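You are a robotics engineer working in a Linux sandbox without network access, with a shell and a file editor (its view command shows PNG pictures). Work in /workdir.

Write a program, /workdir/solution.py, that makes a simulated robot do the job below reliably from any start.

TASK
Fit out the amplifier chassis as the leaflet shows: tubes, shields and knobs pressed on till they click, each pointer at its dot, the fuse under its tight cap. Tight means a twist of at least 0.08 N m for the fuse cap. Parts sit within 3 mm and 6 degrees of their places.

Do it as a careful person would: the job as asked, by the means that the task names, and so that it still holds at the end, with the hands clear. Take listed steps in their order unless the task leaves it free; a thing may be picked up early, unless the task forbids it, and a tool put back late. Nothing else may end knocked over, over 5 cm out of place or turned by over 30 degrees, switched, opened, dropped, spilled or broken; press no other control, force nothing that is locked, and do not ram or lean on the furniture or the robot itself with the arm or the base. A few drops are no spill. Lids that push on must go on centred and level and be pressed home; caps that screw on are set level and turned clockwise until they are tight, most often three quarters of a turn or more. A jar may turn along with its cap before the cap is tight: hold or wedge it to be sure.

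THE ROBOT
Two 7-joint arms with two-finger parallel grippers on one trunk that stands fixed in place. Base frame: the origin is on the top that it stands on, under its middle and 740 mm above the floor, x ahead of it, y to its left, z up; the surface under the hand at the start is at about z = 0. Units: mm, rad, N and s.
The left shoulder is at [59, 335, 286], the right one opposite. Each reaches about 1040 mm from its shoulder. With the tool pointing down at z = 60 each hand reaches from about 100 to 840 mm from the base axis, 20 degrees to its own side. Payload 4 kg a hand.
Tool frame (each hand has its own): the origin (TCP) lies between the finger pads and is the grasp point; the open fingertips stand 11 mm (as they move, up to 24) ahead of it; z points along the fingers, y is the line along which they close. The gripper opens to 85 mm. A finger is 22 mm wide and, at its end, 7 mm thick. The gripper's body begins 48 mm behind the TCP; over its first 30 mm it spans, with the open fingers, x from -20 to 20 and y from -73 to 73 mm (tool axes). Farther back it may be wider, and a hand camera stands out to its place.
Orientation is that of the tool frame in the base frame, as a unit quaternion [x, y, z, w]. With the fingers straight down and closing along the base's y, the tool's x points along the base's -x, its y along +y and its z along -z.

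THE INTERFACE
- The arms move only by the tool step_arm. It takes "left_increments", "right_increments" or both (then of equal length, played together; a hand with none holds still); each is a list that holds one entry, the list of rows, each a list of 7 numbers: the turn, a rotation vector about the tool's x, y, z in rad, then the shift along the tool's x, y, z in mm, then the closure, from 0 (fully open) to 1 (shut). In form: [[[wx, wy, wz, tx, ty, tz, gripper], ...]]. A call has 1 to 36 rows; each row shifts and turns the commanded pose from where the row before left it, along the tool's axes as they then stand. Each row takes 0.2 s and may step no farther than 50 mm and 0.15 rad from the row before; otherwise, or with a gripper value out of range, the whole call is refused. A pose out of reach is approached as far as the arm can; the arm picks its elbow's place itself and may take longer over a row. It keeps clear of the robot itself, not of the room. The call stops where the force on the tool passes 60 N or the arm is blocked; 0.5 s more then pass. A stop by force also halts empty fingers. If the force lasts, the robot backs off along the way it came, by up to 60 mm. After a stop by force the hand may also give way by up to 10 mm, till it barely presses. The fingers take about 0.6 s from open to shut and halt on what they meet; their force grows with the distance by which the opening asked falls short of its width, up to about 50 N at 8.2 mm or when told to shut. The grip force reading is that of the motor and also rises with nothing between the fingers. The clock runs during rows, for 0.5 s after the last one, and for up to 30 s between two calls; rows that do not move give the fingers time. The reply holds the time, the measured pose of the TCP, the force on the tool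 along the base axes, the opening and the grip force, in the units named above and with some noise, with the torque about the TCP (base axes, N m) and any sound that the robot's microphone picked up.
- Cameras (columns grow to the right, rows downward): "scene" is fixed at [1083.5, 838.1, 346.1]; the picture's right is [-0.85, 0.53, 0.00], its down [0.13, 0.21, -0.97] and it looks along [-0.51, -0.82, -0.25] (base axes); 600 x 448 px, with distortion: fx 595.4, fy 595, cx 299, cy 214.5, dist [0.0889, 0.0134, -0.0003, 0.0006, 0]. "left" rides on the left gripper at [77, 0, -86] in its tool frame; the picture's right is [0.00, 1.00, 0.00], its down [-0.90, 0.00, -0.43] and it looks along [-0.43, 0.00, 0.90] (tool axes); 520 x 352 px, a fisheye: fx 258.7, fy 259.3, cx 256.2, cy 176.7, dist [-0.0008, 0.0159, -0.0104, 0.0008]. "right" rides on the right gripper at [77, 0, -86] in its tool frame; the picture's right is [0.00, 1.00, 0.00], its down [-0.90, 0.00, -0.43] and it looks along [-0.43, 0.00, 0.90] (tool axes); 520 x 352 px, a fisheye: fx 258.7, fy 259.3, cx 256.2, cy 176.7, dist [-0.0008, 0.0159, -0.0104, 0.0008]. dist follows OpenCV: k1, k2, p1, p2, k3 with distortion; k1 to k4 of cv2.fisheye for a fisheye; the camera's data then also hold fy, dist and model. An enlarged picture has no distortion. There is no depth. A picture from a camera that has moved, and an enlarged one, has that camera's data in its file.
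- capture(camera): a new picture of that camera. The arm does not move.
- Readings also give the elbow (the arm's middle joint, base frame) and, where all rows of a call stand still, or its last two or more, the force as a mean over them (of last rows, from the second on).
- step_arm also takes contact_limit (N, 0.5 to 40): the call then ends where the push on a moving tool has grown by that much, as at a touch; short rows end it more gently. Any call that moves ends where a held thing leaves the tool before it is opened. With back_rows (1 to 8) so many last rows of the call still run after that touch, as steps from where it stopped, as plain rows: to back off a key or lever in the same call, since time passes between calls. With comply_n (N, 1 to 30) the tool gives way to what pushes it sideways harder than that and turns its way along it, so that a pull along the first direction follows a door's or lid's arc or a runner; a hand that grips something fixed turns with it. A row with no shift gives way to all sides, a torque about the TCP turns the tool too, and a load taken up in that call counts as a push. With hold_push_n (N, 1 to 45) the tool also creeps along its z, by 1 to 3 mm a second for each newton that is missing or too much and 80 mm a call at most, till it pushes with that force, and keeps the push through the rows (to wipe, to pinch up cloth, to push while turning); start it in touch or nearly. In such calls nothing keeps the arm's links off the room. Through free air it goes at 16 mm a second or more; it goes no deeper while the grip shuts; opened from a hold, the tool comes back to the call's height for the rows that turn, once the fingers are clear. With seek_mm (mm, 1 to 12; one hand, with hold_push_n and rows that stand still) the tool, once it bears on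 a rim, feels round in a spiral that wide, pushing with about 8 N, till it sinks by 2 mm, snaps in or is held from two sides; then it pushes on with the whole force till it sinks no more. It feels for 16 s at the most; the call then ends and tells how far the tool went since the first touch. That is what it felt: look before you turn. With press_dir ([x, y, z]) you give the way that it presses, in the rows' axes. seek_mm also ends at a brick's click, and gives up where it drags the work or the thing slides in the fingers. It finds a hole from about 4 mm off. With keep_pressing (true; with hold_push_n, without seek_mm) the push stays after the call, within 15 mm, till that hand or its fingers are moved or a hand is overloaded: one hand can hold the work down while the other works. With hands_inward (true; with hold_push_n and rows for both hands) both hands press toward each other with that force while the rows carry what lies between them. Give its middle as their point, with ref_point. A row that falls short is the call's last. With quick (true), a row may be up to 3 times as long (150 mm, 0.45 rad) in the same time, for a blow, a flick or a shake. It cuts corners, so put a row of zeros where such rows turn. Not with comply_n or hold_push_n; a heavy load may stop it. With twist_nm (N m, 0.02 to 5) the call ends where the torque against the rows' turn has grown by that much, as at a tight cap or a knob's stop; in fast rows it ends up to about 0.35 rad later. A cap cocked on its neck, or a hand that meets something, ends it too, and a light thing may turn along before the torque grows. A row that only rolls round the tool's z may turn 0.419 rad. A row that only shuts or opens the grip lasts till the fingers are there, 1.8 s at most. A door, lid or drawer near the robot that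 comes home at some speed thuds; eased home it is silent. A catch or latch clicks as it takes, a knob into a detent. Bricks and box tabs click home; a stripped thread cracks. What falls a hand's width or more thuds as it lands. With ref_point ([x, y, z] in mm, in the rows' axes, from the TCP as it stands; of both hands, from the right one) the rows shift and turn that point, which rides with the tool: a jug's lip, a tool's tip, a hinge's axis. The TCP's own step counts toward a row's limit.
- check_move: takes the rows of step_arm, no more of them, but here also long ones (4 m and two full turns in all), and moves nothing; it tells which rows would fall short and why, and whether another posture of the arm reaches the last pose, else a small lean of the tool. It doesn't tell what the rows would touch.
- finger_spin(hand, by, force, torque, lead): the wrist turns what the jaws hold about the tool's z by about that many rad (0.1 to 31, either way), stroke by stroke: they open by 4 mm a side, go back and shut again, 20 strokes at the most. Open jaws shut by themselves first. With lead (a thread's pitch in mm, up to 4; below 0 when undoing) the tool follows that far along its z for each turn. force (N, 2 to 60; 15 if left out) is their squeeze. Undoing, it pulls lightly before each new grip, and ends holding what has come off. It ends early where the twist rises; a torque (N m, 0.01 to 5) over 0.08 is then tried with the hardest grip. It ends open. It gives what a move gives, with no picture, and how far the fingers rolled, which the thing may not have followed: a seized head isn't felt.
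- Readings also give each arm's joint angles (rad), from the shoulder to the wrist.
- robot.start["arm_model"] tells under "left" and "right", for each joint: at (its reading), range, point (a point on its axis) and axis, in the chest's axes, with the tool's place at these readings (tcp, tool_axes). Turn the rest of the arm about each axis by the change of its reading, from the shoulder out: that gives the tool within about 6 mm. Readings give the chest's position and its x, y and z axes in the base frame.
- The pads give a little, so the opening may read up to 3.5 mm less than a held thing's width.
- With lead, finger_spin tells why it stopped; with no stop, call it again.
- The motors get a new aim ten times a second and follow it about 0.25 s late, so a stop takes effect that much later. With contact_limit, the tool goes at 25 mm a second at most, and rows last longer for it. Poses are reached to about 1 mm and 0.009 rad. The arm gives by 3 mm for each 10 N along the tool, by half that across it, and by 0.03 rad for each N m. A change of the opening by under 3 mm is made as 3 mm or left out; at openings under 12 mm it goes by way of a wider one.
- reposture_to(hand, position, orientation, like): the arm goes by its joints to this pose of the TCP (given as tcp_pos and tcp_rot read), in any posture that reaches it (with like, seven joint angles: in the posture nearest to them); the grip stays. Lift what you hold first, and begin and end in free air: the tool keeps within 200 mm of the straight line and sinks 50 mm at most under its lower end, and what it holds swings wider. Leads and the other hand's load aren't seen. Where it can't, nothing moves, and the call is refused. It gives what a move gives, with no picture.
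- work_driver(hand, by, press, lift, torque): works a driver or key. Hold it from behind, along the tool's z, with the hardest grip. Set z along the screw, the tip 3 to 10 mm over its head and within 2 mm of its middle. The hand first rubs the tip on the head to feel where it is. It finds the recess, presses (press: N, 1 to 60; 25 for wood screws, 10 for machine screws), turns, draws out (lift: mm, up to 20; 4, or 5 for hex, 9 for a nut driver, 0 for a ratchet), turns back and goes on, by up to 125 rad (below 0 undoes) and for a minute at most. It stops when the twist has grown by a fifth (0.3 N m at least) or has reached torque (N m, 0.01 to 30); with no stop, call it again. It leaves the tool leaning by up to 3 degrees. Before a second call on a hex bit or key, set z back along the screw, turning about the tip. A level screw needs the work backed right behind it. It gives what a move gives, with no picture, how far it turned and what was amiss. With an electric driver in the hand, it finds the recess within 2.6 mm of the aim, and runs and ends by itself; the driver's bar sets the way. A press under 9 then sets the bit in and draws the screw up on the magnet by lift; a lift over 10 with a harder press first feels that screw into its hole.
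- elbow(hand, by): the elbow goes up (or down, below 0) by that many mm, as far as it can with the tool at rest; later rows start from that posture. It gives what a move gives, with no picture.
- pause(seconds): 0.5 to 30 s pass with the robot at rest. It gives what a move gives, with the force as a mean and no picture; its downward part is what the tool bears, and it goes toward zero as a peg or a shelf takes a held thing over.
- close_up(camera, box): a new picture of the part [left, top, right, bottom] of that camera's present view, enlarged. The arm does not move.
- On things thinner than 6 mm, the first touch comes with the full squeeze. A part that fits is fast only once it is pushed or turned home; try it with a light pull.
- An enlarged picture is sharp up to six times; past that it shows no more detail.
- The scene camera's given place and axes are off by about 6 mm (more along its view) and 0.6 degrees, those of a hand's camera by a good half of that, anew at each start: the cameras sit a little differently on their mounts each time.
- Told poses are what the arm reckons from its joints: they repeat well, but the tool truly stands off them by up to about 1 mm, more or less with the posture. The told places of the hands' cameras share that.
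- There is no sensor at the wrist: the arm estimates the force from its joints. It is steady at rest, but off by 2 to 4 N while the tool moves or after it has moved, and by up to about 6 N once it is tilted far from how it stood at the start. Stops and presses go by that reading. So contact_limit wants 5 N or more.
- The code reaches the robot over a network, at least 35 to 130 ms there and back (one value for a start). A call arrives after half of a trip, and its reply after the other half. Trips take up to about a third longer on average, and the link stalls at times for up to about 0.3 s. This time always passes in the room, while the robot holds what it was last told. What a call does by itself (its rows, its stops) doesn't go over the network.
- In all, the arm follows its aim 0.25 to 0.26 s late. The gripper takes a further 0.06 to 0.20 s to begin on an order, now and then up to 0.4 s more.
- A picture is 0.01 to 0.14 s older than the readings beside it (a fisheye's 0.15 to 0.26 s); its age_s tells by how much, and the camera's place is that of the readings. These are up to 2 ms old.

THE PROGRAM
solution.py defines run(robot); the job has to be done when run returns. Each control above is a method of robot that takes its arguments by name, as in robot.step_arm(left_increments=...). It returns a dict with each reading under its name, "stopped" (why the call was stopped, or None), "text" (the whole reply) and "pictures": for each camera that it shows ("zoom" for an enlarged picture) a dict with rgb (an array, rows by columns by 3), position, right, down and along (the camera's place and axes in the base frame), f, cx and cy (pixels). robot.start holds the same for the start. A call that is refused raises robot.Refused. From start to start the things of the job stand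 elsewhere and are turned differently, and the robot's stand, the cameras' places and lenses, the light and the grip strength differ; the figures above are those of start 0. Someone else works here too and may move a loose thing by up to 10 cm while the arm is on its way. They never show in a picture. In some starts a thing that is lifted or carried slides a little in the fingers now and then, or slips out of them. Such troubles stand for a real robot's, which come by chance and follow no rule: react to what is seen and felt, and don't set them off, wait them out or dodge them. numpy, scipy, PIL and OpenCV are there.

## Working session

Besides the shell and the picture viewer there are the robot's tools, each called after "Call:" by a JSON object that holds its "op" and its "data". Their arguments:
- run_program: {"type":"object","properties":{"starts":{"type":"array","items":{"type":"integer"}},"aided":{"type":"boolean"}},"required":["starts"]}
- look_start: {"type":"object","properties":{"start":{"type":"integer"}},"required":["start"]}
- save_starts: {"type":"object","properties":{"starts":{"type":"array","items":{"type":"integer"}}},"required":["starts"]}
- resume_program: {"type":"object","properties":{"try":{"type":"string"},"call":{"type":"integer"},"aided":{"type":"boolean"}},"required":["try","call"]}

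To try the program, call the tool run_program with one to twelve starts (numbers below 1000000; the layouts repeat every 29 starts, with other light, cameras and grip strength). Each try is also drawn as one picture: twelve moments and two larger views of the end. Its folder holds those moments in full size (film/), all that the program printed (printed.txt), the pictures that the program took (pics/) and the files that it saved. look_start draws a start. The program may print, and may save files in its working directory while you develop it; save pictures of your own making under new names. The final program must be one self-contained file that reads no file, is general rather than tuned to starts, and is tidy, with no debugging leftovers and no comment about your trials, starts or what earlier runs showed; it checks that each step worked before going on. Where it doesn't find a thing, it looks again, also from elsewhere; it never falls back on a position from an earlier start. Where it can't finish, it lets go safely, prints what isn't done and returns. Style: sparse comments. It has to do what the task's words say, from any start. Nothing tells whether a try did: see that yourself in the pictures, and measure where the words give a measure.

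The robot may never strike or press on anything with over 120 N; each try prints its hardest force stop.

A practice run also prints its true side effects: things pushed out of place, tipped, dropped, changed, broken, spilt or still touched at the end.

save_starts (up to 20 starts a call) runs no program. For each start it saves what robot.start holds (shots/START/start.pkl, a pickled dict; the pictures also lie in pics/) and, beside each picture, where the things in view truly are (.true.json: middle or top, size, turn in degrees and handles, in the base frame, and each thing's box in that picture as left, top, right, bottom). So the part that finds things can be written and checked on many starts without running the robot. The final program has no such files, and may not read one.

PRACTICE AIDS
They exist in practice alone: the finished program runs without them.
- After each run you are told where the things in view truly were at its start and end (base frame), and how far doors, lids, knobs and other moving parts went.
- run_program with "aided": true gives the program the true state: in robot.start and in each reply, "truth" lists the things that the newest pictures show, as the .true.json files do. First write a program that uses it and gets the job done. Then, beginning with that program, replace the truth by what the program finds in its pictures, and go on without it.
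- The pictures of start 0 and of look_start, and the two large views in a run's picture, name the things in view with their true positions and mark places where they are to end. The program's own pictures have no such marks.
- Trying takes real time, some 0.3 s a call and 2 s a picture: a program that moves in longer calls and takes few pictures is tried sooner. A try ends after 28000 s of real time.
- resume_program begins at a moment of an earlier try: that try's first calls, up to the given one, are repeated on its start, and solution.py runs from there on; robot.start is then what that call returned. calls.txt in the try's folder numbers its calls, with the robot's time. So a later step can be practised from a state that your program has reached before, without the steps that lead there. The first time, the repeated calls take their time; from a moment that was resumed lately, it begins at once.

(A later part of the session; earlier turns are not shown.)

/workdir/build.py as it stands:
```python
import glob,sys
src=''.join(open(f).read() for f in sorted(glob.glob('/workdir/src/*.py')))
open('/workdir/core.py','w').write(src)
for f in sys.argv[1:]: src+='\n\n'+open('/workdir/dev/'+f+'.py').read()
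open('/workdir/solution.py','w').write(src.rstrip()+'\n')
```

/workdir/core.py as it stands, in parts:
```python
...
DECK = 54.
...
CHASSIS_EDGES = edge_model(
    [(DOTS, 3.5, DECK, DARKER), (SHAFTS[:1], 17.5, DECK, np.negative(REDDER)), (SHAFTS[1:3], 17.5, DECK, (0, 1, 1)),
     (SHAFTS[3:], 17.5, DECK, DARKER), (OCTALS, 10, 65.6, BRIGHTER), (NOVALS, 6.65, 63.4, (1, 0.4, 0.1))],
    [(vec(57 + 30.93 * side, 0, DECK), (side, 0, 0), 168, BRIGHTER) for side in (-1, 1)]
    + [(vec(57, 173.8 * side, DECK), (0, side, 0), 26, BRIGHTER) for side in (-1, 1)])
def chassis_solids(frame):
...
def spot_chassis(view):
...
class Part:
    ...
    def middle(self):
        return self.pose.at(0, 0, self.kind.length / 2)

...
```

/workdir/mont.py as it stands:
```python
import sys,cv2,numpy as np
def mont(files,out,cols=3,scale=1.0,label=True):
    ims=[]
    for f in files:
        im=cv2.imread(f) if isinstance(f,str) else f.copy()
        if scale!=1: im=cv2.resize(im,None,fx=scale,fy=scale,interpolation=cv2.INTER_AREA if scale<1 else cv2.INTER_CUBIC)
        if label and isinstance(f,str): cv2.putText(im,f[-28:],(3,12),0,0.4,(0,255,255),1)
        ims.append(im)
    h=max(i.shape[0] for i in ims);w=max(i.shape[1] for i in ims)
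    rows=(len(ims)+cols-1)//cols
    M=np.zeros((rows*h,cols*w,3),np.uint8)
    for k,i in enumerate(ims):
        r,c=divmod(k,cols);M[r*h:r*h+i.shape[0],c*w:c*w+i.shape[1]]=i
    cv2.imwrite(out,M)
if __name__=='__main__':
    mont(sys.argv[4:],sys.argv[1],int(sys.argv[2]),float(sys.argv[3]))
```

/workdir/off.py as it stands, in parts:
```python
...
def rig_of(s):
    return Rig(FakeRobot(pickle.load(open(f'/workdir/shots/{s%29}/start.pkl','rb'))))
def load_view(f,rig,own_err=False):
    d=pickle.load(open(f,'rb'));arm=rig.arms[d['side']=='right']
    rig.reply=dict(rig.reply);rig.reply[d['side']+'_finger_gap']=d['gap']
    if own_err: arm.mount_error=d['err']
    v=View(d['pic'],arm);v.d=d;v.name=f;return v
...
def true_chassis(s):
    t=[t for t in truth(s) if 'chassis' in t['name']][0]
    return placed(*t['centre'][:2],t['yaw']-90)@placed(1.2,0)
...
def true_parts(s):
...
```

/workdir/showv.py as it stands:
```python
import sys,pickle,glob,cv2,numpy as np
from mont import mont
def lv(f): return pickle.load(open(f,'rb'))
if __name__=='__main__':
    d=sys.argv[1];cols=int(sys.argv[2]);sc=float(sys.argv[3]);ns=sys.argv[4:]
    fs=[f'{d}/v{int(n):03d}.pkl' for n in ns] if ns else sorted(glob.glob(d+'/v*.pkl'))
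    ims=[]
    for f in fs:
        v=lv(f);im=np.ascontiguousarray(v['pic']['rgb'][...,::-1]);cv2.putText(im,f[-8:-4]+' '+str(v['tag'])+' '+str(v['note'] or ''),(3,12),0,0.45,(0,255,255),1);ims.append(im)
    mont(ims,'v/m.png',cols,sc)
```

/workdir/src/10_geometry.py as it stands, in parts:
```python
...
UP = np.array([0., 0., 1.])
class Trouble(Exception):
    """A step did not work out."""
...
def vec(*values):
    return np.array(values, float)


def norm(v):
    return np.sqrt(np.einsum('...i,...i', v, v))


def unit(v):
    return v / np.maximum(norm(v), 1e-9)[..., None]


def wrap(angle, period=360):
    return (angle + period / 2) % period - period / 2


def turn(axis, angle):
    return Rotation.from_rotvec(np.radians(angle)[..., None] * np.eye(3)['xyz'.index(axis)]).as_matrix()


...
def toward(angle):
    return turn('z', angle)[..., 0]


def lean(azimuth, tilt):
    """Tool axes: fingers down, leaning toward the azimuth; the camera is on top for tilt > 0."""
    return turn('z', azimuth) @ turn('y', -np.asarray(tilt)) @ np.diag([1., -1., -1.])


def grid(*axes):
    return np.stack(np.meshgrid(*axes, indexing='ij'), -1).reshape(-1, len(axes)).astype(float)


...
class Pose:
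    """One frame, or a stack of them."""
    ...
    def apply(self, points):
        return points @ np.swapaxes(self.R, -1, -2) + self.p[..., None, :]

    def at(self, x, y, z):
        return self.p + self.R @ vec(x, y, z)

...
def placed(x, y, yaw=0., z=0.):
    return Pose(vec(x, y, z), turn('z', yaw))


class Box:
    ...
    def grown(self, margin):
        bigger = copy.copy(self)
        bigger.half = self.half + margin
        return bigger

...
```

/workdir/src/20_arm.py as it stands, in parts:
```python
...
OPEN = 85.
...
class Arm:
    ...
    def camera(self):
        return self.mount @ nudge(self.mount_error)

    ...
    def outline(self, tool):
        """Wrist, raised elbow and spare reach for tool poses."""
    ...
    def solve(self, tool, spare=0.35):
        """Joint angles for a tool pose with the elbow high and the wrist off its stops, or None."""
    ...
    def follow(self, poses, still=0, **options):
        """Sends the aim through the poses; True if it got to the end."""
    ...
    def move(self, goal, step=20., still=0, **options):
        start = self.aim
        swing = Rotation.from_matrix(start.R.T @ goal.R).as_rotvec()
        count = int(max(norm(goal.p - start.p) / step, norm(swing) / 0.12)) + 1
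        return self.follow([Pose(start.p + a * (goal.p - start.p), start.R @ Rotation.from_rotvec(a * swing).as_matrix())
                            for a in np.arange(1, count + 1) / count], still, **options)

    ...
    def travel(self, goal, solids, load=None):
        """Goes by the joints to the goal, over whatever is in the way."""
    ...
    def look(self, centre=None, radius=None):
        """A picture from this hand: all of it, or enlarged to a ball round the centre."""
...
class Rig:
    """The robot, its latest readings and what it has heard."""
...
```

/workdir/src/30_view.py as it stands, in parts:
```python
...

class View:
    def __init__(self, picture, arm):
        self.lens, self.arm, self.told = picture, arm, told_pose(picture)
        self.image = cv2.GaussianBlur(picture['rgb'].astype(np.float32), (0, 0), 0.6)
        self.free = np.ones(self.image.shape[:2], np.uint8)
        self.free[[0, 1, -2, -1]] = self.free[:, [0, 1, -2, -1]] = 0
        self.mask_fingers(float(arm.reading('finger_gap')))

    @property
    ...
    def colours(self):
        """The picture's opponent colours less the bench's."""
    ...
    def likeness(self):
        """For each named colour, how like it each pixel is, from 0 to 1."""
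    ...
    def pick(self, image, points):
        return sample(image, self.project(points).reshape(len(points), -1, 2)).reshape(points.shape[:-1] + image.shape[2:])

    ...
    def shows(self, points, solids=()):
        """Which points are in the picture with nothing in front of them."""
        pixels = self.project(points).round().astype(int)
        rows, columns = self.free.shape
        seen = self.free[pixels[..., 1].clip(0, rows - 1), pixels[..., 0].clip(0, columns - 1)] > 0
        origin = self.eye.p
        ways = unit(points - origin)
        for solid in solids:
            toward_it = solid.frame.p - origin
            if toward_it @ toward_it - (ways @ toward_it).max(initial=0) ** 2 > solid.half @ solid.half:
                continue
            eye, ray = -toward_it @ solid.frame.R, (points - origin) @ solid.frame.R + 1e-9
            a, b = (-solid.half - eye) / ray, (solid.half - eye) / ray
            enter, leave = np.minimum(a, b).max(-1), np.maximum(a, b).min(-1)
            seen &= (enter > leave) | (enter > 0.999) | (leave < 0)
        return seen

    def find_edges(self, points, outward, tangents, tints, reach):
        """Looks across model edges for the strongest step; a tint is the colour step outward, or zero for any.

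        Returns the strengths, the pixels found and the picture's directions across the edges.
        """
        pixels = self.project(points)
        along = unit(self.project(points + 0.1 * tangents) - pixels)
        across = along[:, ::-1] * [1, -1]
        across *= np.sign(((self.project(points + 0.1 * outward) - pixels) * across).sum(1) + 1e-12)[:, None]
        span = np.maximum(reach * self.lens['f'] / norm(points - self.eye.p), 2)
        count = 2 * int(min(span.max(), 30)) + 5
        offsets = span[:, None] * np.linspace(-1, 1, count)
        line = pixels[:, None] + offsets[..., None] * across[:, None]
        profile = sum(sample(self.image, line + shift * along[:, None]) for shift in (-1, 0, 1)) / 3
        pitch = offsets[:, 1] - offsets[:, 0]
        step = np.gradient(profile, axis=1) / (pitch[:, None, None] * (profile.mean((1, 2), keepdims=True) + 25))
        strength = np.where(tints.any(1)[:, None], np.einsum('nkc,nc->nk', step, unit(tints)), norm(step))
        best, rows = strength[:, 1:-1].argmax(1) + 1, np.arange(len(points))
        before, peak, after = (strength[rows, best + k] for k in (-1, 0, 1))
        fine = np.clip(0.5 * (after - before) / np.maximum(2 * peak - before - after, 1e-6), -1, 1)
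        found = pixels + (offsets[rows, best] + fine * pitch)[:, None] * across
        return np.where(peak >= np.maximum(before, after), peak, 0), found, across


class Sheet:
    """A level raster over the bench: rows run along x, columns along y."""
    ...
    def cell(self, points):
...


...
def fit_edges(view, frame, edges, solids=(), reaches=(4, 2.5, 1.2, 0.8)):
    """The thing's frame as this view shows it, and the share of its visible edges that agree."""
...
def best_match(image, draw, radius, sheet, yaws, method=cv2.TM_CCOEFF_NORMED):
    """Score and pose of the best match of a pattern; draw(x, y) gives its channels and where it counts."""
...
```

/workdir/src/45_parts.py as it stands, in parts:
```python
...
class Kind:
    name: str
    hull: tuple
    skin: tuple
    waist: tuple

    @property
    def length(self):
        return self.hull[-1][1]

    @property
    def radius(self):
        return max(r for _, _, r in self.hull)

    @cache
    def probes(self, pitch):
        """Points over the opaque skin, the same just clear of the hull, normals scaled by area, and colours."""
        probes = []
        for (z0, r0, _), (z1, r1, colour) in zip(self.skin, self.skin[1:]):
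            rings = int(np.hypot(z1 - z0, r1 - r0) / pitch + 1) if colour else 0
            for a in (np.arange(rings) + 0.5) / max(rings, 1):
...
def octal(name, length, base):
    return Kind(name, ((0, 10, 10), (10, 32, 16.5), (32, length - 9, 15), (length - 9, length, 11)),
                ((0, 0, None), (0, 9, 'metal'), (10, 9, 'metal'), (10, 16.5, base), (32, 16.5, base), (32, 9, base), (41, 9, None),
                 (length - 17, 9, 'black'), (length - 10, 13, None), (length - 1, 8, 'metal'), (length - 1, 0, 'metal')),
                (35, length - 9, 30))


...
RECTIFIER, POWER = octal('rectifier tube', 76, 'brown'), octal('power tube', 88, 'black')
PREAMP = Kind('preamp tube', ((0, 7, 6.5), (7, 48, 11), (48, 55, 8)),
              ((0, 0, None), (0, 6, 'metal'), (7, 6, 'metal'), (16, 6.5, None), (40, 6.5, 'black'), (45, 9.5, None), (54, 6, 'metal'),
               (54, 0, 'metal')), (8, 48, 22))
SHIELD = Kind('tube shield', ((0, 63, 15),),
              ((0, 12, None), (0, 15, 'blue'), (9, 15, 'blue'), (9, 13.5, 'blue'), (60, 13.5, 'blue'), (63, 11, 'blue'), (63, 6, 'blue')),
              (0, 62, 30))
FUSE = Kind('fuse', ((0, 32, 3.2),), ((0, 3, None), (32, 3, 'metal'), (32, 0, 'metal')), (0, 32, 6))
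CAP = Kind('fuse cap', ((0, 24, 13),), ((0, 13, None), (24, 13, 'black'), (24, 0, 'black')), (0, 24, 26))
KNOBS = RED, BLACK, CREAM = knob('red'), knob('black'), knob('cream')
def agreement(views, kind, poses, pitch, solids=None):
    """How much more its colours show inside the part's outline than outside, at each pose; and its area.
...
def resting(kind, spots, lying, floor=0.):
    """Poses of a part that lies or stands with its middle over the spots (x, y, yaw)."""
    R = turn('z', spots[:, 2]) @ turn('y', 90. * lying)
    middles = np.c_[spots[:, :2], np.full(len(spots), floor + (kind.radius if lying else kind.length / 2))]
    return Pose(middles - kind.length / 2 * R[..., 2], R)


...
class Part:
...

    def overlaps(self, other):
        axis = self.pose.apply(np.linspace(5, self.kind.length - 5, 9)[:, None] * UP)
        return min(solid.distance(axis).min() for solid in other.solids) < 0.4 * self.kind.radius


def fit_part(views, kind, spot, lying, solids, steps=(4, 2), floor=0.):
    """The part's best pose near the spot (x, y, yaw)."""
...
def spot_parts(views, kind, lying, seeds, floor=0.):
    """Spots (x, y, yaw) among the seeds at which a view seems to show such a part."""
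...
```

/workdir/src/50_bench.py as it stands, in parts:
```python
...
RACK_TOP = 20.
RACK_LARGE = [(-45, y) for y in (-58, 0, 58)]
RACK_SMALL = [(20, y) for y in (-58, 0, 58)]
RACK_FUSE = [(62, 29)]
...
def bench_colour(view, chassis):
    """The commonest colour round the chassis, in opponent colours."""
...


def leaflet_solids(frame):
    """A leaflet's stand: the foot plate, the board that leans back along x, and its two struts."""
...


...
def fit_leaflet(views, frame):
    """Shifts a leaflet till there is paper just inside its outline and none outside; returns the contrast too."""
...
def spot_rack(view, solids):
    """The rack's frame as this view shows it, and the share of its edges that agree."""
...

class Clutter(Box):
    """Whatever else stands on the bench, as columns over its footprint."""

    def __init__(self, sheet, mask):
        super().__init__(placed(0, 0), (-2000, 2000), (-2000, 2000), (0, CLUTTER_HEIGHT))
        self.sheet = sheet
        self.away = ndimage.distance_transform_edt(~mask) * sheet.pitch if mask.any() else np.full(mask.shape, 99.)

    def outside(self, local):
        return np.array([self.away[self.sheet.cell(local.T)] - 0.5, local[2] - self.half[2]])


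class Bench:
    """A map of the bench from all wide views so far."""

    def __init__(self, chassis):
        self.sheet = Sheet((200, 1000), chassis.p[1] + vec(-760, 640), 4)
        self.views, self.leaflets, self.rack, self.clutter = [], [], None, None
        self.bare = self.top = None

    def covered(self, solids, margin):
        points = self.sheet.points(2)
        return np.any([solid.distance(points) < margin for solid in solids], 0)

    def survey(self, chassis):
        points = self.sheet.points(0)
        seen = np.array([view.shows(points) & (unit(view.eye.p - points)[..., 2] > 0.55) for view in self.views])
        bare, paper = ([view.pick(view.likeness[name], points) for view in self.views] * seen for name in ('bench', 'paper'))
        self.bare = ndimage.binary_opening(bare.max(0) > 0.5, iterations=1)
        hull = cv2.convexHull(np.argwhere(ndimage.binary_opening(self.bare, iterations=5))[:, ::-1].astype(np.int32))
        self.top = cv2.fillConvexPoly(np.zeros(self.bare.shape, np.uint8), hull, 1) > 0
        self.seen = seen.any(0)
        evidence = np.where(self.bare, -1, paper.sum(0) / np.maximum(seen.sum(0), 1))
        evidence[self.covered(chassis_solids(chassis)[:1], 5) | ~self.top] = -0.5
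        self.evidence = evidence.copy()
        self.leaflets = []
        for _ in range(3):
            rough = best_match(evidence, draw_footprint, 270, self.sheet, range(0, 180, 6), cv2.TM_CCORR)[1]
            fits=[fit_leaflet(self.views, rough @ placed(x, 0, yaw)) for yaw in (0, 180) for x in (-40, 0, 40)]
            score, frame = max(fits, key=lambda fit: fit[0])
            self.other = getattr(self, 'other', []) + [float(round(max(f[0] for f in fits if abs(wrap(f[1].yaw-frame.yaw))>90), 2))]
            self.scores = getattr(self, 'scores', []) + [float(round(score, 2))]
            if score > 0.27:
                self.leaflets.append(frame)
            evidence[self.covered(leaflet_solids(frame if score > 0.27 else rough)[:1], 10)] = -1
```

```bash
cd /workdir
python3 - <<'E'
import re
p='src/30_view.py';s=open(p).read()
old=s[s.index("        origin = self.eye.p\n"):s.index("    def find_edges")]
s=s.replace(old,"        return seen & in_sight(self.eye.p, points, solids)\n\n")
s=s.replace("class View:",'''def in_sight(origin, points, solids):
    """Which points no solid's box hides from the origin."""
    seen, ways = np.ones(points.shape[:-1], bool), unit(points - origin)
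    for solid in solids:
        toward_it = solid.frame.p - origin
        if toward_it @ toward_it - (ways @ toward_it).max(initial=0) ** 2 > solid.half @ solid.half:
            continue
        eye, ray = -toward_it @ solid.frame.R, (points - origin) @ solid.frame.R + 1e-9
        a, b = (-solid.half - eye) / ray, (solid.half - eye) / ray
        enter, leave = np.minimum(a, b).max(-1), np.maximum(a, b).min(-1)
        seen &= (enter > leave) | (enter > 0.999) | (leave < 0)
    return seen


class View:''',1)
open(p,'w').write(s)

p='src/45_parts.py';s=open(p).read()
s=s.replace("    waist: tuple\n","    waist: tuple\n    droop: float = 0.\n")
s=s.replace("(35, length - 9, 30))","(35, length - 9, 30), 2.)")
s=s.replace("turn('y', 90. * lying)","turn('y', (90. + kind.droop) * lying)")
s=s.replace('''    def overlaps(self''','''    @property
    def balls(self):
        count = int(self.kind.length / self.kind.radius) + 1
        heights = np.linspace(0.7 * self.kind.radius, self.kind.length - 0.7 * self.kind.radius, count)
        return self.pose.apply(heights[:, None] * UP), np.full(count, float(self.kind.radius))

    def overlaps(self''')
s+='''

def pointer(views, part):
    """The contrast and the heading of the stripe on a part's top."""
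    angles, contrast, count = np.arange(0, 360, 4), 0, 0
    points = part.pose.at(0, 0, part.kind.length) + toward(angles)[:, None] * np.arange(3., 9.)[:, None]
    for view in views:
        if view.shows(points).all():
            light = view.pick(view.colours[..., 0], points).mean(1)
            contrast, count = contrast + light - np.median(light), count + 1
    contrast = ndimage.gaussian_filter1d((-1 if part.kind is CREAM else 1) * (contrast + 0. * angles), 2, mode='wrap')
    return contrast.max() / max(count, 1), angles[contrast.argmax()]
'''
open(p,'w').write(s)

p='src/50_bench.py';s=open(p).read()
s=s[:s.index("class Bench:")]+'''class Bench:
    """What is known of the bench and of the things on it."""

    def __init__(self, chassis):
        self.chassis, self.rack, self.leaflets, self.clutter = chassis, None, [], []
        self.loose, self.fitted = [], []
        self.sheet = Sheet((200, 1000), chassis.p[1] + vec(-760, 640), 4)
        self.top = self.stand = self.bare = None

    @property
    def fixtures(self):
        solids = chassis_solids(self.chassis)
        for frame in self.leaflets:
            plate, *boards = leaflet_solids(frame)
            solids += [plate] + [board.grown(4) for board in boards]
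        return solids + ([Box(self.rack, (-80, 80), (-85, 85), (0, RACK_TOP))] if self.rack else [])

    @property
    def screens(self):
        """What hides parts from view."""
        return [solid for solid in self.fixtures if solid.half.max() > 20 and solid.half[2] > 2] \\
            + [Box(frame, (-60, 80), (-150, 150), (0, 12)) for frame in self.leaflets]

    def solids(self, without=None):
        parts = [part for part in self.loose + self.fitted if part is not without]
        return self.fixtures + self.clutter + [solid for part in parts for solid in part.solids]

    def covered(self, solids, margin):
        points = self.sheet.points(2)
        return np.any([solid.distance(points) < margin for solid in solids], 0)

    def shares(self, views, name, solids=()):
        """How like the colour each view shows each cell of the bench, and whether it shows the cell."""
        points = self.sheet.points(0)
        seen = np.array([view.shows(points, solids) & (unit(view.eye.p - points)[..., 2] > 0.55) for view in views])
        return seen * [view.pick(view.likeness[name], points) for view in views], seen

    def find_leaflets(self, views):
        bare = ndimage.binary_opening(self.shares(views, 'bench')[0].max(0) > 0.5)
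        self.top = convex(ndimage.binary_opening(bare, iterations=5))
        paper, seen = self.shares(views, 'paper')
        evidence = np.where(bare, -1, paper.sum(0) / np.maximum(seen.sum(0), 1))
        evidence[self.covered(chassis_solids(self.chassis)[:1], 5) | ~self.top] = -0.5
        self.leaflets = []
        for _ in range(3):
            rough = best_match(evidence, draw_footprint, 270, self.sheet, range(0, 180, 6), cv2.TM_CCORR)[1]
            score, frame = max((fit_leaflet(views, rough @ placed(x, 0, yaw)) for yaw in (0, 180) for x in (-40, 0, 40)),
                               key=lambda fit: fit[0])
            if score > 0.27:
                self.leaflets.append(frame)
            evidence[self.covered(leaflet_solids(frame if score > 0.27 else rough)[:1], 10)] = -1

    def find_rack(self, views):
        self.rack = None
        frame, share = max((spot_rack(view, self.screens) for view in views), key=lambda fit: fit[1])
        if share < 0.42:
            raise Trouble('the rack is not to be seen')
        self.rack = placed(*frame.p[:2], frame.yaw)
        wood, seen = self.shares(views, 'wood', self.screens)
        wood = (np.where(seen, wood, 1).min(0) > 0.5) & seen.any(0) & self.top & ~self.covered(self.fixtures, 8)
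        patches, count = ndimage.label(ndimage.binary_closing(ndimage.binary_opening(wood), iterations=6))
        self.stand = np.zeros(wood.shape, bool)
        for patch in range(1, count + 1):
            if (patches == patch).sum() > 200:
                self.stand |= convex(patches == patch)

    def find_clutter(self, views):
        bench, seen = self.shares(views, 'bench', self.screens)
        self.bare, self.clutter = bench.max(0) > 0.5, []
        other = self.top & (seen.sum(0) > 1) & ~self.bare & ~self.covered(self.solids(), 6)
        self.clutter = [Clutter(self.sheet, ndimage.binary_opening(other, iterations=3) | self.stand)]

    def free_spots(self, part):
        """Places on the bare bench with room for the part, however it is turned."""
        inside = ndimage.binary_erosion(self.top, iterations=15) & (self.sheet.xy[..., 0] > 380)
        inside &= ndimage.binary_erosion(ndimage.binary_closing(self.bare, iterations=6), iterations=5)
        points = self.sheet.points(10)[::7, ::7][inside[::7, ::7]]
        room = np.min([solid.distance(points) - 20 * (solid.half[2] < 2) for solid in self.solids(part)], 0)
        return points[room > part.kind.length / 2 + 8, :2]

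    def candidates(self, views, sheet):
        """Whatever parts the views might show on the bench within the sheet."""
        points, screens = sheet.points(11), self.screens
        seen = np.array([view.shows(points, screens) for view in views])
        fused = {name: np.where(seen, [view.pick(view.likeness[name], points) for view in views], 1).min(0) * seen.any(0)
                 for name in ('metal', 'black', 'brown', 'blue', 'red', 'cream')}
        allowed = (ndimage.binary_erosion(self.top, iterations=2) & ~self.stand & ~self.covered(screens, 4))[self.sheet.cell(points)]
        plates = [leaflet_solids(frame)[0] for frame in self.leaflets]
        on_plate = self.covered(plates + screens[:1], 4)[self.sheet.cell(points)]
        fused['metal'] = np.where(on_plate, 2 * fused['black'] - 1, fused['metal']).clip(0) + fused['brown']
        found = []
        for kind in (RECTIFIER, POWER, PREAMP, SHIELD, CAP, *KNOBS):
            seeds = sheet.xy[(cv2.GaussianBlur(fused[kind.skin[-1][2]], (0, 0), 1) > 0.3) & allowed]
            for lying in (False, True)[:(1 + (kind.length > 40)) * bool(len(seeds))]:
                for spot in spot_parts(views, kind, lying, seeds):
                    showing = [view for view in views if view.shows(vec(*spot[:2], 15)[None], screens)[0]]
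                    found += [fit_part(showing, kind, spot + [0, 0, flip], lying, screens)
                              for flip in (0, 180)[:(1 + lying) * bool(showing)]]
        return found

    def racked(self, views):
        """The parts that the views might show in the holes of the rack."""
        found = []
        for kind, holes, floor in ((RECTIFIER, RACK_LARGE, 10), (POWER, RACK_LARGE, 10), (PREAMP, RACK_SMALL, 13), (FUSE, RACK_FUSE, 6)):
            for hole in holes:
                pose = self.rack @ placed(*hole, 0, floor)
                scores, areas = agreement(views, kind, pose[None], 2.5, self.screens)
                found.append(Part(kind, pose, scores[0], areas[0]))
        return found
'''
s=s.replace('''class Clutter(Box):''','''def convex(mask):
    hull = cv2.convexHull(np.argwhere(mask)[:, ::-1].astype(np.int32))
    return cv2.fillConvexPoly(np.zeros(mask.shape, np.uint8), hull, 1) > 0


class Clutter(Box):''')
open(p,'w').write(s)
E
cat > src/70_survey.py <<'E'


# ---------------------------------------------------------------- looking round

SIGHT = unit(vec(0, -0.2, 1))
UNKNOWN = [Box(placed(0, 0), (250, 1200), (-1500, 1500), (0, 285))]


class Scout:
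    """Moves the hands' cameras about and keeps the picture of the bench up to date."""

    def __init__(self, rig):
        self.rig, self.arms, self.bench, self.busy = rig, rig.arms, None, set(rig.arms)

    def solids(self):
        return self.bench.solids() if self.bench and self.bench.clutter else UNKNOWN

    def park(self, arm):
        side = np.sign(arm.shoulder[1])
        arm.travel(Pose(vec(330, 520 * side, 420), lean(30 * side, 10)), self.solids())
        self.busy.discard(arm)

    def use(self, arm):
        for other in self.busy - {arm}:
            self.park(other)
        self.busy.add(arm)

    def vantage(self, arm, target, distance, earlier=(), roll=0., solids=None):
        """Takes the camera to a steep, free view of the target that differs from the earlier ones."""
        solids = solids or self.solids()
        azimuth, tilt, away = grid(range(-60, 61, 15), range(-20, 61, 8), distance * vec(1, 1.2, 1.45, 1.8)).T
        R = lean(arm.azimuth(target) + azimuth, tilt) @ turn('z', roll)
        sight = R @ arm.camera.R @ SIGHT
        eyes = target - away[:, None] * sight
        tools = Pose(eyes - R @ arm.camera.p, R)
        cost = 3 * away / distance + 8 * (1 + sight[:, 2]) + np.abs(azimuth) / 100
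        for view in earlier:
            cost += 4 * np.exp(-(norm(sight - unit(target - view.eye.p)) / 0.3) ** 2)
        live = np.flatnonzero((arm.outline(tools)[2] > 10) & (arm.room(tools, OPEN, solids) > 15))
        if solids is not UNKNOWN:
            area, screens = target + grid((-30, 0, 30), (-30, 0, 30), [0]), self.bench.screens
            cost[live] += [6 - 6 * in_sight(eye, area, screens).mean() for eye in eyes[live]]
        for index in live[np.argsort(cost[live])][:40]:
            if arm.solve(tools[index]) is not None:
                self.use(arm)
                arm.travel(tools[index], solids)
                arm.follow([], still=1)
                return
        raise Trouble('no place to look from')

    def nearest_arm(self, point):
        return min(self.arms, key=lambda arm: norm(point - arm.shoulder))

    def find_chassis(self):
        left = self.rig.arms[0]
        for y in (260, 0, 520, -250):
            self.vantage(left, vec(700, y, 0), 470)
            wide = left.look()
            rough = spot_chassis(wide)[1]
            self.vantage(left, rough.p, 450)
            close = left.look(rough.p, 260)
            rough = spot_chassis(close)[1]
            frame, share = fit_edges(close, rough, CHASSIS_EDGES, chassis_solids(rough)[1:5], (9, 6, 4, 2.5, 1.2))
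            if share > 0.5:
                return placed(*frame.p[:2], frame.yaw)
        raise Trouble('the chassis is not to be seen')

    def sweep(self, shift):
        """Wide and enlarged views of the bench on both sides of the chassis, from over everything."""
        wide, close = [], []
        spots = [(0, 0, 0), (80, 320, 0), (-60, 280, 0), (-190, 370, 0), (-200, 120, 1), (-200, -200, 1),
                 (40, -230, 0), (-110, -260, 0), (20, -440, 0), (-120, -420, 0), (-200, -480, 1)]
        for x, y, overview in spots:
            target = vec(690 + x, self.bench.chassis.p[1] + y, 0) + shift
            arm = self.nearest_arm(target + [0, 60, 0])
            self.vantage(arm, target, 600 if overview else 450, solids=UNKNOWN)
            wide.append(arm.look())
            if arm.bench_colour is None:
                arm.bench_colour = bench_colour(wide[-1], self.bench.chassis)
            if y and not overview:
                close.append(arm.look(target, 270))
        return wide, close

    def calibrate(self, arm):
        views, chassis = [], self.bench.chassis
        target = chassis.at(15, 0, DECK)
        target[1] += np.clip(arm.shoulder[1] - target[1], -50, 50)
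        for distance, roll in ((380, 0), (230, 70), (230, 0), (230, -70), (330, -50), (200, 20)):
            self.vantage(arm, target, distance, roll=roll, solids=[s.grown(10) for s in self.bench.fixtures] + [SPARE])
            views.append(arm.look(target, 170))
        return calibrate(arm, views, chassis, chassis_solids(chassis)[1:5])

    def start(self):
        for arm in self.arms:
            arm.move(arm.aim + max(0, 390 - arm.aim.p[2]) * UP, 40)
        self.bench = bench = Bench(self.find_chassis())
        self.arms = [arm for arm in self.arms if norm(bench.chassis.p - arm.shoulder) < 900] or self.arms
        wide, close = self.sweep(0)
        bench.find_leaflets(wide)
        frames = [self.calibrate(arm) for arm in self.arms[::-1]]
        bench.chassis = placed(*np.mean([frame.p[:2] for frame in frames], 0), frames[0].yaw)
        return wide, close


SPARE = Box(placed(0, 0), (250, 1200), (-1500, 1500), (0, 100))
E
cat > dev/survey.py <<'E'
def run(robot):
    sc=Scout(Rig(robot))
    import time;t=time.time()
    wide,close=sc.start()
    b=sc.bench
    print(b.chassis.p,b.chassis.yaw,[a.mount_error.round(2) for a in sc.arms],[(f.p.round(),round(f.yaw)) for f in b.leaflets],time.time()-t)
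    print([t['centre']+[t['yaw']] for t in sc.rig.last_truth if 'chassis' in t['name']])
E
python3 build.py hooks survey && python3 -c "import core"
```

```text
(no output)
```

Call:
{"op": "run_program", "data": {"starts": [0,23,28], "aided": true}}

```text
start 0: the program ran to its end; ended at 124 s after 87 calls; force stops 0; side effects: none; picture: runs/022_start0/film.png
truly, at the start (base frame, mm): amplifier chassis middle [650.0, 20.0, 58.0], turned 90.0 degrees; cartridge fuse middle [780.0, -250.0, 22.0], turned 94.0 degrees; rectifier tube middle [676.0, -287.0, 48.0], turned 94.0 degrees; power tube middle [598.0, -337.0, 16.0], turned 10.0 degrees; power tube middle [528.0, -212.0, 16.0], turned -38.0 degrees; preamp tube middle [634.0, -436.0, 11.0], turned -4.0 degrees; preamp tube middle [740.0, -282.0, 41.0], turned 94.0 degrees; preamp tube middle [737.0, -224.0, 41.0], turned 94.0 degrees; tube shield middle [598.0, 308.0, 15.0], turned 10.0 degrees; tube shield middle [480.0, 364.0, 15.0], turned 76.0 degrees; tube shield middle [619.0, 379.0, 15.0], turned 113.0 degrees; fuse cap middle [749.0, 384.0, 12.0], turned 29.0 degrees; red pointer knob middle [671.0, 302.0, 9.0], turned 108.0 degrees; black pointer knob middle [725.0, 329.0, 9.0], turned 171.0 degrees; black pointer knob middle [517.0, 433.0, 9.0], turned 12.0 degrees; cream pointer knob middle [658.0, 241.0, 9.0], turned -25.0 degrees
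truly, at the end (base frame, mm): amplifier chassis middle [650.0, 20.0, 58.0], turned 90.0 degrees; cartridge fuse middle [780.0, -250.0, 22.0], turned 94.0 degrees; rectifier tube middle [676.0, -287.0, 48.0], turned 94.0 degrees; power tube middle [598.0, -337.0, 16.0], turned 10.0 degrees; power tube middle [528.0, -212.0, 16.0], turned -38.0 degrees; preamp tube middle [634.0, -436.0, 11.0], turned -4.0 degrees; preamp tube middle [740.0, -282.0, 41.0], turned 94.0 degrees; preamp tube middle [737.0, -224.0, 41.0], turned 94.0 degrees; tube shield middle [598.0, 308.0, 15.0], turned 10.0 degrees; tube shield middle [480.0, 364.0, 15.0], turned 76.0 degrees; tube shield middle [619.0, 379.0, 15.0], turned 113.0 degrees; fuse cap middle [749.0, 384.0, 12.0], turned 29.0 degrees; red pointer knob middle [671.0, 302.0, 9.0], turned 108.0 degrees; black pointer knob middle [725.0, 329.0, 9.0], turned 171.0 degrees; black pointer knob middle [517.0, 433.0, 9.0], turned 12.0 degrees; cream pointer knob middle [658.0, 241.0, 9.0], turned -25.0 degrees
[651.31307789  19.58165678   0.        ] -0.21174945095810893 [array([-0.65, -3.95, -2.92,  0.15, -0.11,  0.04]), array([ 1.87, -1.03,  2.94, -0.22,  0.27, -0.03])] [(array([ 420., -477.,    0.]), 0), (array([403.,  81.,   0.]), 180)] 109.68886375427246
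[[650.0, 20.0, 58.0, 90.0]]

start 23: the program ran to its end; ended at 89 s after 67 calls; force stops 0; side effects: none; picture: runs/022_start23/film.png
truly, at the start (base frame, mm): amplifier chassis middle [753.0, 401.0, 58.0], turned 93.0 degrees; cartridge fuse middle [772.0, 144.0, 22.0], turned 90.0 degrees; rectifier tube middle [606.0, 90.0, 16.0], turned 93.0 degrees; power tube middle [685.0, 10.0, 16.0], turned -103.0 degrees; power tube middle [569.0, 197.0, 16.0], turned -3.0 degrees; preamp tube middle [704.0, -34.0, 11.0], turned -54.0 degrees; preamp tube middle [730.0, 115.0, 41.0], turned 90.0 degrees; preamp tube middle [730.0, 173.0, 41.0], turned 90.0 degrees; tube shield middle [623.0, 632.0, 32.0], turned 104.0 degrees; tube shield middle [599.0, 708.0, 32.0], turned 109.0 degrees; tube shield middle [686.0, 802.0, 15.0], turned 91.0 degrees; fuse cap middle [792.0, 744.0, 12.0], turned -138.0 degrees; red pointer knob middle [613.0, 761.0, 9.0], turned 154.0 degrees; black pointer knob middle [844.0, 664.0, 9.0], turned -31.0 degrees; black pointer knob middle [775.0, 688.0, 9.0], turned 122.0 degrees; cream pointer knob middle [600.0, 556.0, 9.0], turned 141.0 degrees
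truly, at the end (base frame, mm): amplifier chassis middle [753.0, 401.0, 58.0], turned 93.0 degrees; cartridge fuse middle [772.0, 144.0, 22.0], turned 90.0 degrees; rectifier tube middle [606.0, 90.0, 16.0], turned 93.0 degrees; power tube middle [685.0, 10.0, 16.0], turned -103.0 degrees; power tube middle [569.0, 197.0, 16.0], turned -3.0 degrees; preamp tube middle [704.0, -34.0, 11.0], turned -54.0 degrees; preamp tube middle [730.0, 115.0, 41.0], turned 90.0 degrees; preamp tube middle [730.0, 173.0, 41.0], turned 90.0 degrees; tube shield middle [623.0, 632.0, 32.0], turned 104.0 degrees; tube shield middle [599.0, 708.0, 32.0], turned 109.0 degrees; tube shield middle [686.0, 802.0, 15.0], turned 91.0 degrees; fuse cap middle [792.0, 744.0, 12.0], turned -138.0 degrees; red pointer knob middle [613.0, 761.0, 9.0], turned 154.0 degrees; black pointer knob middle [844.0, 664.0, 9.0], turned -31.0 degrees; black pointer knob middle [775.0, 688.0, 9.0], turned 122.0 degrees; cream pointer knob middle [600.0, 556.0, 9.0], turned 141.0 degrees
[755.18129826 400.40139615   0.        ] 3.1919223628278397 [array([ 0.22,  1.59, -3.88,  0.02,  0.16,  0.02])] [(array([474., -77.,   0.]), 0), (array([458., 478.,   0.]), 178)] 85.16306519508362
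[[753.0, 401.0, 58.0, 93.0]]

start 28: the program ran to its end; ended at 94 s after 67 calls; force stops 0; side effects: none; picture: runs/022_start28/film.png
truly, at the start (base frame, mm): amplifier chassis middle [558.0, 520.0, 58.0], turned -91.0 degrees; cartridge fuse middle [672.0, 244.0, 22.0], turned 90.0 degrees; rectifier tube middle [565.0, 215.0, 48.0], turned 90.0 degrees; power tube middle [506.0, 112.0, 16.0], turned -168.0 degrees; power tube middle [461.0, 267.0, 16.0], turned 13.0 degrees; preamp tube middle [652.0, 82.0, 11.0], turned -131.0 degrees; preamp tube middle [630.0, 215.0, 41.0], turned 90.0 degrees; preamp tube middle [630.0, 273.0, 41.0], turned 90.0 degrees; tube shield middle [521.0, 736.0, 32.0], turned 81.0 degrees; tube shield middle [461.0, 821.0, 32.0], turned 77.0 degrees; tube shield middle [444.0, 885.0, 15.0], turned -15.0 degrees; fuse cap middle [674.0, 846.0, 12.0], turned -109.0 degrees; red pointer knob middle [695.0, 737.0, 9.0], turned 144.0 degrees; black pointer knob middle [692.0, 634.0, 9.0], turned 93.0 degrees; black pointer knob middle [559.0, 872.0, 9.0], turned 177.0 degrees; cream pointer knob middle [587.0, 800.0, 9.0], turned 37.0 degrees
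truly, at the end (base frame, mm): amplifier chassis middle [558.0, 520.0, 58.0], turned -91.0 degrees; cartridge fuse middle [672.0, 244.0, 22.0], turned 90.0 degrees; rectifier tube middle [565.0, 215.0, 48.0], turned 90.0 degrees; power tube middle [506.0, 112.0, 16.0], turned -168.0 degrees; power tube middle [461.0, 267.0, 16.0], turned 13.0 degrees; preamp tube middle [652.0, 82.0, 11.0], turned -131.0 degrees; preamp tube middle [630.0, 215.0, 41.0], turned 90.0 degrees; preamp tube middle [630.0, 273.0, 41.0], turned 90.0 degrees; tube shield middle [521.0, 736.0, 32.0], turned 81.0 degrees; tube shield middle [461.0, 821.0, 32.0], turned 77.0 degrees; tube shield middle [444.0, 885.0, 15.0], turned -15.0 degrees; fuse cap middle [674.0, 846.0, 12.0], turned -109.0 degrees; red pointer knob middle [695.0, 737.0, 9.0], turned 144.0 degrees; black pointer knob middle [692.0, 634.0, 9.0], turned 93.0 degrees; black pointer knob middle [559.0, 872.0, 9.0], turned 177.0 degrees; cream pointer knob middle [587.0, 800.0, 9.0], turned 37.0 degrees
[555.78502349 520.45319404   0.        ] 178.81640538050559 [array([-1.42, -0.06, -3.45, -0.03,  0.41, -0.07])] [(array([374.,  25.,   0.]), 0), (array([345., 573.,   0.]), 180)] 89.57546663284302
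[[558.0, 520.0, 58.0, -91.0]]
```

```bash
cd /workdir && ls runs/022_start0 | head -50 | tr '\n' ' '; python3 showv.py runs/022_start0 7 0.42
```

```text
calls.txt film film.png moves.txt pics printed.txt solution.py v001.pkl v002.pkl v003.pkl v004.pkl v005.pkl v006.pkl v007.pkl v008.pkl v009.pkl v010.pkl v011.pkl v012.pkl v013.pkl v014.pkl v015.pkl v016.pkl v017.pkl v018.pkl v019.pkl v020.pkl v021.pkl v022.pkl v023.pkl v024.pkl v025.pkl v026.pkl v027.pkl v028.pkl v029.pkl v030.pkl v031.pkl v032.pkl 
```

View /workdir/v/m.png

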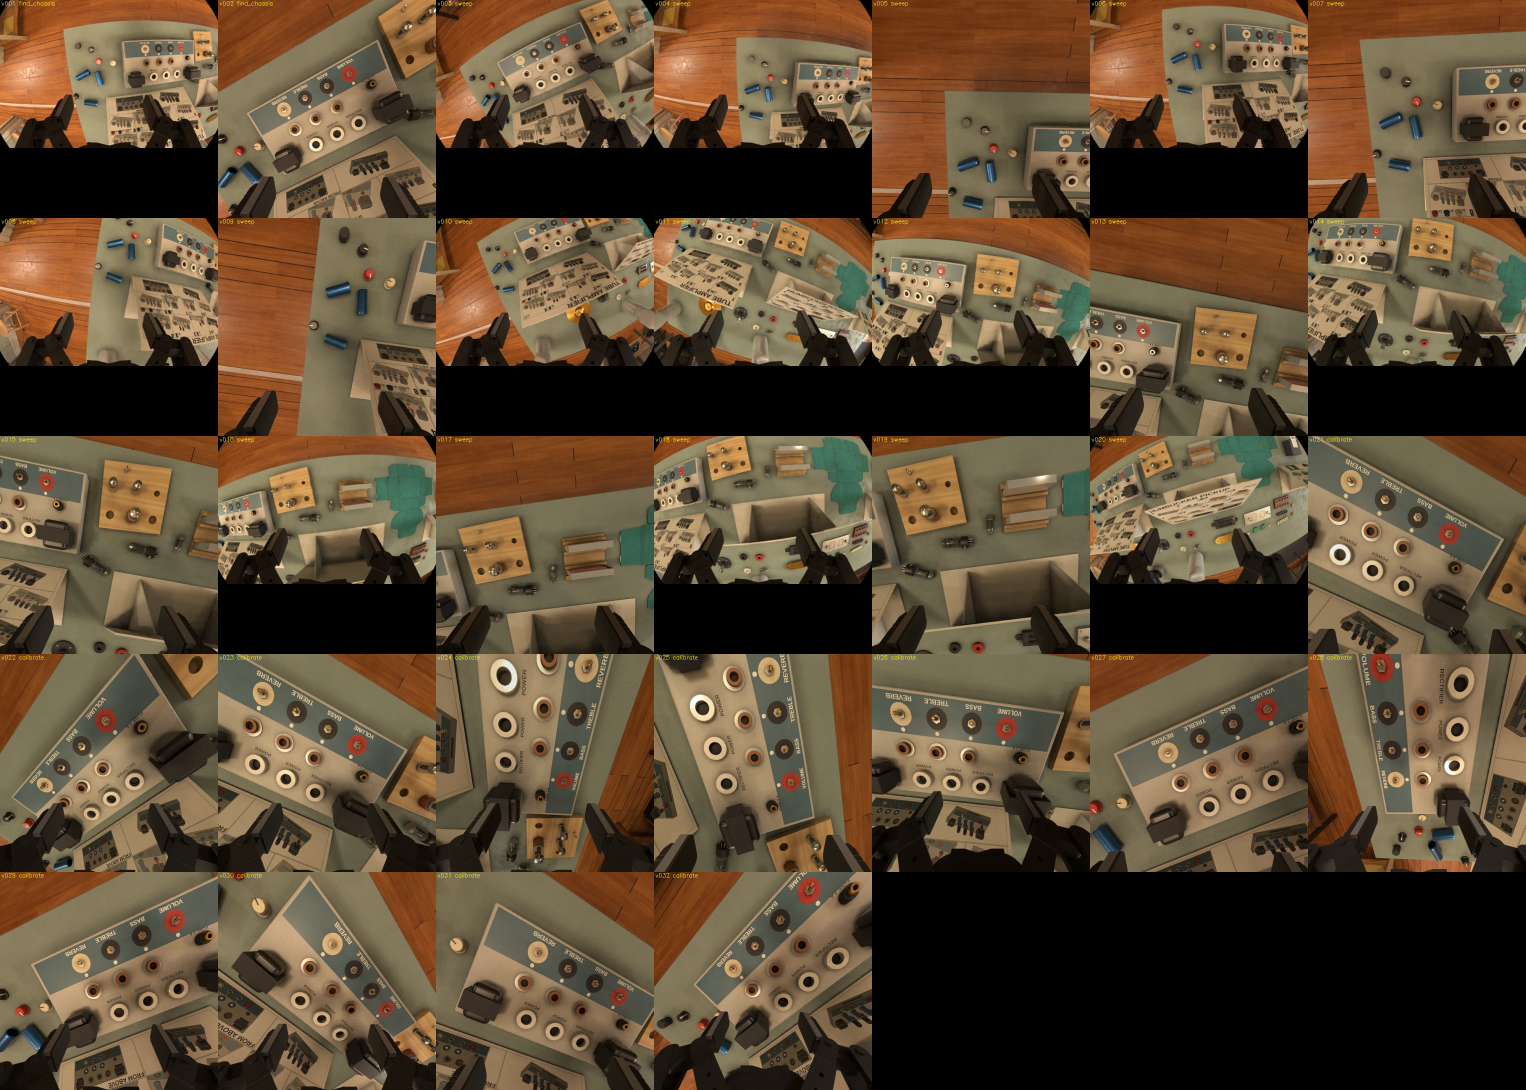

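```bash
cd /workdir && export OMP_NUM_THREADS=1 OPENBLAS_NUM_THREADS=1 && cat >> off.py <<'E'
def replay(d):
    s=int(d.rstrip('/').split('start')[-1]);rig=rig_of(s)
    V=[load_view(f,rig) for f in sorted(glob.glob(d+'/v*.pkl'))]
    for v in V:
        v.arm.mount=Pose(*v.d['mount'])
    C=true_chassis(s%29)
    for a in rig.arms:
        mine=[v for v in V if v.arm is a and v.d['tag']=='sweep']
        if mine:
            a.bench_colour=bench_colour(mine[0],C)
            later=[v for v in V if v.arm is a and v.d['err'].any()]
            if later: a.mount_error=later[0].d['err']
            else: calibrate(a,[v for v in V if v.arm is a and v.d['tag']=='calibrate'],C,chassis_solids(C)[1:5])
    S=[v for v in V if v.d['tag']=='sweep' and not v.d['err'].any()]
    return s,rig,V,C,[v for v in S if v.lens.get('model')=='fisheye'],[v for v in S if v.lens.get('model')!='fisheye']
E
cat > t20.py <<'E'
from off import *
import sys,time
for d in sys.argv[1:]:
    s,rig,V,C,wide,close=replay(d);t=time.time()
    B=Bench(C);B.find_leaflets(wide);B.find_rack(close);t1=time.time()
    cs=B.candidates(close,Sheet((320,900),C.p[1]+vec(-600,560),4));rs=B.racked(close)
    print(s,len(B.leaflets),B.rack.p,round(B.rack.yaw,1),round(t1-t,1),round(time.time()-t1,1))
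    print('  rack',[f'{r.kind.name[:3]}{r.score:.2f}' for r in rs])
    T=true_parts(s%29)
    sel=[]
    for c in sorted(cs,key=lambda c:-(c.score-.3)*c.area):
        if c.score>.3 and not any(c.overlaps(o) or o.overlaps(c) for o in sel): sel.append(c)
    for c in sel:
        t=min(T,key=lambda t:norm(t[1]-c.middle));ok=t[0] is c.kind and t[2]==c.lying and norm(t[1]-c.middle)<6
        rivals=[f'{o.kind.name[:3]}{"L" if o.lying else "S"}{o.score:.2f}/{o.area:.0f}' for o in cs if o is not c and o.score>.35 and (o.overlaps(c) or c.overlaps(o))]
        pt=pointer(close,c) if c.kind.length<30 else (0,0)
        print('  ','ok ' if ok else 'BAD',c.kind.name[:6],'L' if c.lying else 'S',f'{c.score:.2f}/{c.area:.0f}',(c.middle-t[1]).round(1) if ok else c.middle.round(),(round(float(pt[0]),2),round(wrap(pt[1]-t[3]['yaw']-90))) if pt[0] else '',*rivals[:5])
E
python3 t20.py runs/022_start0 > v/a.txt & python3 t20.py runs/022_start23 runs/022_start28 > v/b.txt; wait; cat v/a.txt v/b.txt
```

```text
0 2 [ 720.09 -284.06    0.  ] 3.7 4.5 10.7
  rack ['rec0.02', 'rec0.39', 'rec0.03', 'pow0.01', 'pow0.34', 'pow0.01', 'pre-0.02', 'pre0.45', 'pre0.49', 'fus0.42']
   ok  tube s L 0.81/1711 [-2.  0.  0.]  tubS0.55/1114 tubS0.45/1195 tubL0.81/1715 tubL0.81/1711 tubL0.81/1715
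   ok  tube s L 0.79/1713 [0. 0. 0.]  tubS0.38/1395 tubS0.39/1383 tubL0.79/1687 tubL0.79/1713 tubL0.79/1687
   ok  tube s L 0.78/1728 [-1. -1.  0.]  tubS0.39/1073 tubS0.36/1132 tubL0.77/1706 tubL0.77/1706 tubL0.78/1728
   ok  power  L 0.52/1780 [ 0.  -3.   0.5]  powS0.40/1594 powL0.45/1676 powL0.40/1822 preL0.60/541 preL0.53/557
   ok  power  L 0.50/1793 [2.  0.  0.5]  powL0.43/1709 preS0.48/425 preL0.53/554 preL0.52/555 preL0.58/549
   ok  red kn S 0.83/679 [-1.   0.   0.5] (0.49, 2)
   ok  cream  S 0.80/688 [-2.   1.   0.5] (0.54, -5)
   ok  black  S 0.66/691 [-1.   1.   0.5] (0.75, -1) preS0.44/420 fusS0.61/725
   ok  fuse c S 0.64/733 [-1.  0.  0.] (0.02, 77) preS0.54/430 preL0.48/554 preL0.42/534 preL0.48/557 preL0.46/525
   BAD power  L 0.43/1691 [ 456. -120.   16.]  preL0.56/522 preL0.64/542
   ok  preamp L 0.60/550 [-4. -2.  0.]  preS0.37/446 preL0.52/539
   ok  black  S 0.52/704 [-1.   1.   0.5] (0.57, -14) preS0.38/462 fusS0.49/762
   BAD power  S 0.34/1719 [ 634. -494.   44.]  preS0.39/473
   BAD preamp S 0.40/465 [ 702. -490.   28.] 
   BAD preamp S 0.40/415 [ 702. -568.   28.] 
23 2 [710.11 114.36   0.  ] -0.1 4.3 12.7
  rack ['rec0.01', 'rec0.01', 'rec0.01', 'pow-0.01', 'pow-0.00', 'pow0.03', 'pre-0.00', 'pre0.50', 'pre0.51', 'fus0.48']
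   ok  tube s L 0.77/1727 [ 0.  -2.9  0. ]  tubS0.42/1094 tubS0.40/1102 tubL0.76/1671 tubL0.76/1671 tubL0.77/1727
   BAD power  L 0.65/1698 [ 318. -117.   16.]  recL0.40/1376 recL0.40/1392 recL0.36/1501 powL0.63/1824 powL0.51/1808
   ok  rectif L 0.64/1473 [ 0.  -2.9  0.5]  recL0.39/1499 preS0.42/380 fusS0.47/678 blaS0.46/668
   ok  tube s S 0.68/1133 [ 1.  -0.9 -0.5]  tubL0.41/1685 tubL0.40/1715 tubL0.37/1668 tubL0.36/1729 tubL0.36/1713
   ok  power  L 0.55/1684 [-1.  -1.9  0.5]  recL0.39/1621 recL0.36/1617 powS0.45/1583 powL0.42/1826 preS0.43/422
   ok  cream  S 0.84/698 [ 0.  -0.9  0.5] (0.43, -3)
   ok  power  L 0.51/1727 [1.  1.1 0.5]  powL0.40/1674 preL0.56/536 preL0.55/548 fusS0.37/695 fusS0.36/695
   ok  tube s S 0.66/974 [-1.  -0.9 -0.5]  tubL0.45/1728 tubL0.45/1729 tubL0.45/1728 tubL0.45/1729
   BAD black  S 0.71/704 [794. 743.  10.] (0.02, -100) preS0.61/461 fusS0.66/760
   ok  black  S 0.69/703 [-1.  -0.9  0.5] (0.92, 4) preS0.49/457 fusS0.63/758
   ok  black  S 0.68/687 [ 0.  -0.9  0.5] (0.88, 1) preS0.67/409 fusS0.60/714
   ok  red kn S 0.63/659 [ 1.  -1.9  0.5] (0.33, -12)
   ok  preamp L 0.69/518 [-2.   1.1  0. ]  preL0.64/557
   BAD power  S 0.36/1722 [312. 131.  44.] 
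   BAD preamp S 0.44/439 [ 760. -193.   28.] 
   BAD power  S 0.32/1669 [686. -95.  44.] 
   BAD preamp S 0.36/485 [334. -75.  28.]  powL0.63/1824 fusS0.41/781 blaS0.39/706
28 2 [610.16 215.29   0.  ] -0.1 4.7 8.6
  rack ['rec0.01', 'rec0.45', 'rec0.03', 'pow0.01', 'pow0.38', 'pow0.01', 'pre-0.02', 'pre0.56', 'pre0.59', 'fus0.57']
   ok  tube s L 0.82/1724 [-2.  1.  0.]  tubS0.53/1088 tubS0.48/1174 tubS0.48/1174 tubL0.82/1659 tubL0.82/1659
   ok  power  L 0.56/1833 [1.  3.  0.5]  powL0.38/1687 powL0.39/1684 powL0.56/1833 powL0.42/1690 powL0.56/1833
   ok  tube s S 0.71/1090 [-1.   0.  -0.5]  tubL0.55/1719 tubL0.44/1662 tubL0.48/1721 tubL0.47/1661 tubL0.43/1660
   ok  power  L 0.53/1675 [0.  2.  0.5]  powS0.40/1601 powL0.46/1786 preL0.63/534 preL0.59/557 preL0.53/555
   ok  red kn S 0.81/699 [-1.   1.   0.5] (0.49, 2)
   ok  tube s S 0.65/1003 [-1.   1.  -0.5]  tubL0.46/1727 tubL0.43/1663 tubL0.39/1669 tubL0.38/1724 tubL0.43/1663
   ok  cream  S 0.81/660 [1.  0.  0.5] (0.35, -3) preS0.39/372
   ok  fuse c S 0.68/698 [0. 2. 0.] (0.02, -81) preS0.62/397 preL0.49/545 preL0.49/547 blaS0.68/680
   ok  black  S 0.66/706 [-2.   2.   0.5] (0.88, -3) preS0.50/478 preL0.53/497 preL0.54/555 fusS0.56/773
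   BAD cream  S 0.64/706 [348. 366.  10.] (0.01, -23) creS0.50/700
   ok  black  S 0.65/644 [-1.   0.   0.5] (0.64, 5) preS0.48/353 fusS0.62/632
   ok  preamp L 0.65/531 [2. 2. 0.]  preL0.60/557
   BAD cream  S 0.44/705 [314. 368.  10.] (0.01, -119)
```

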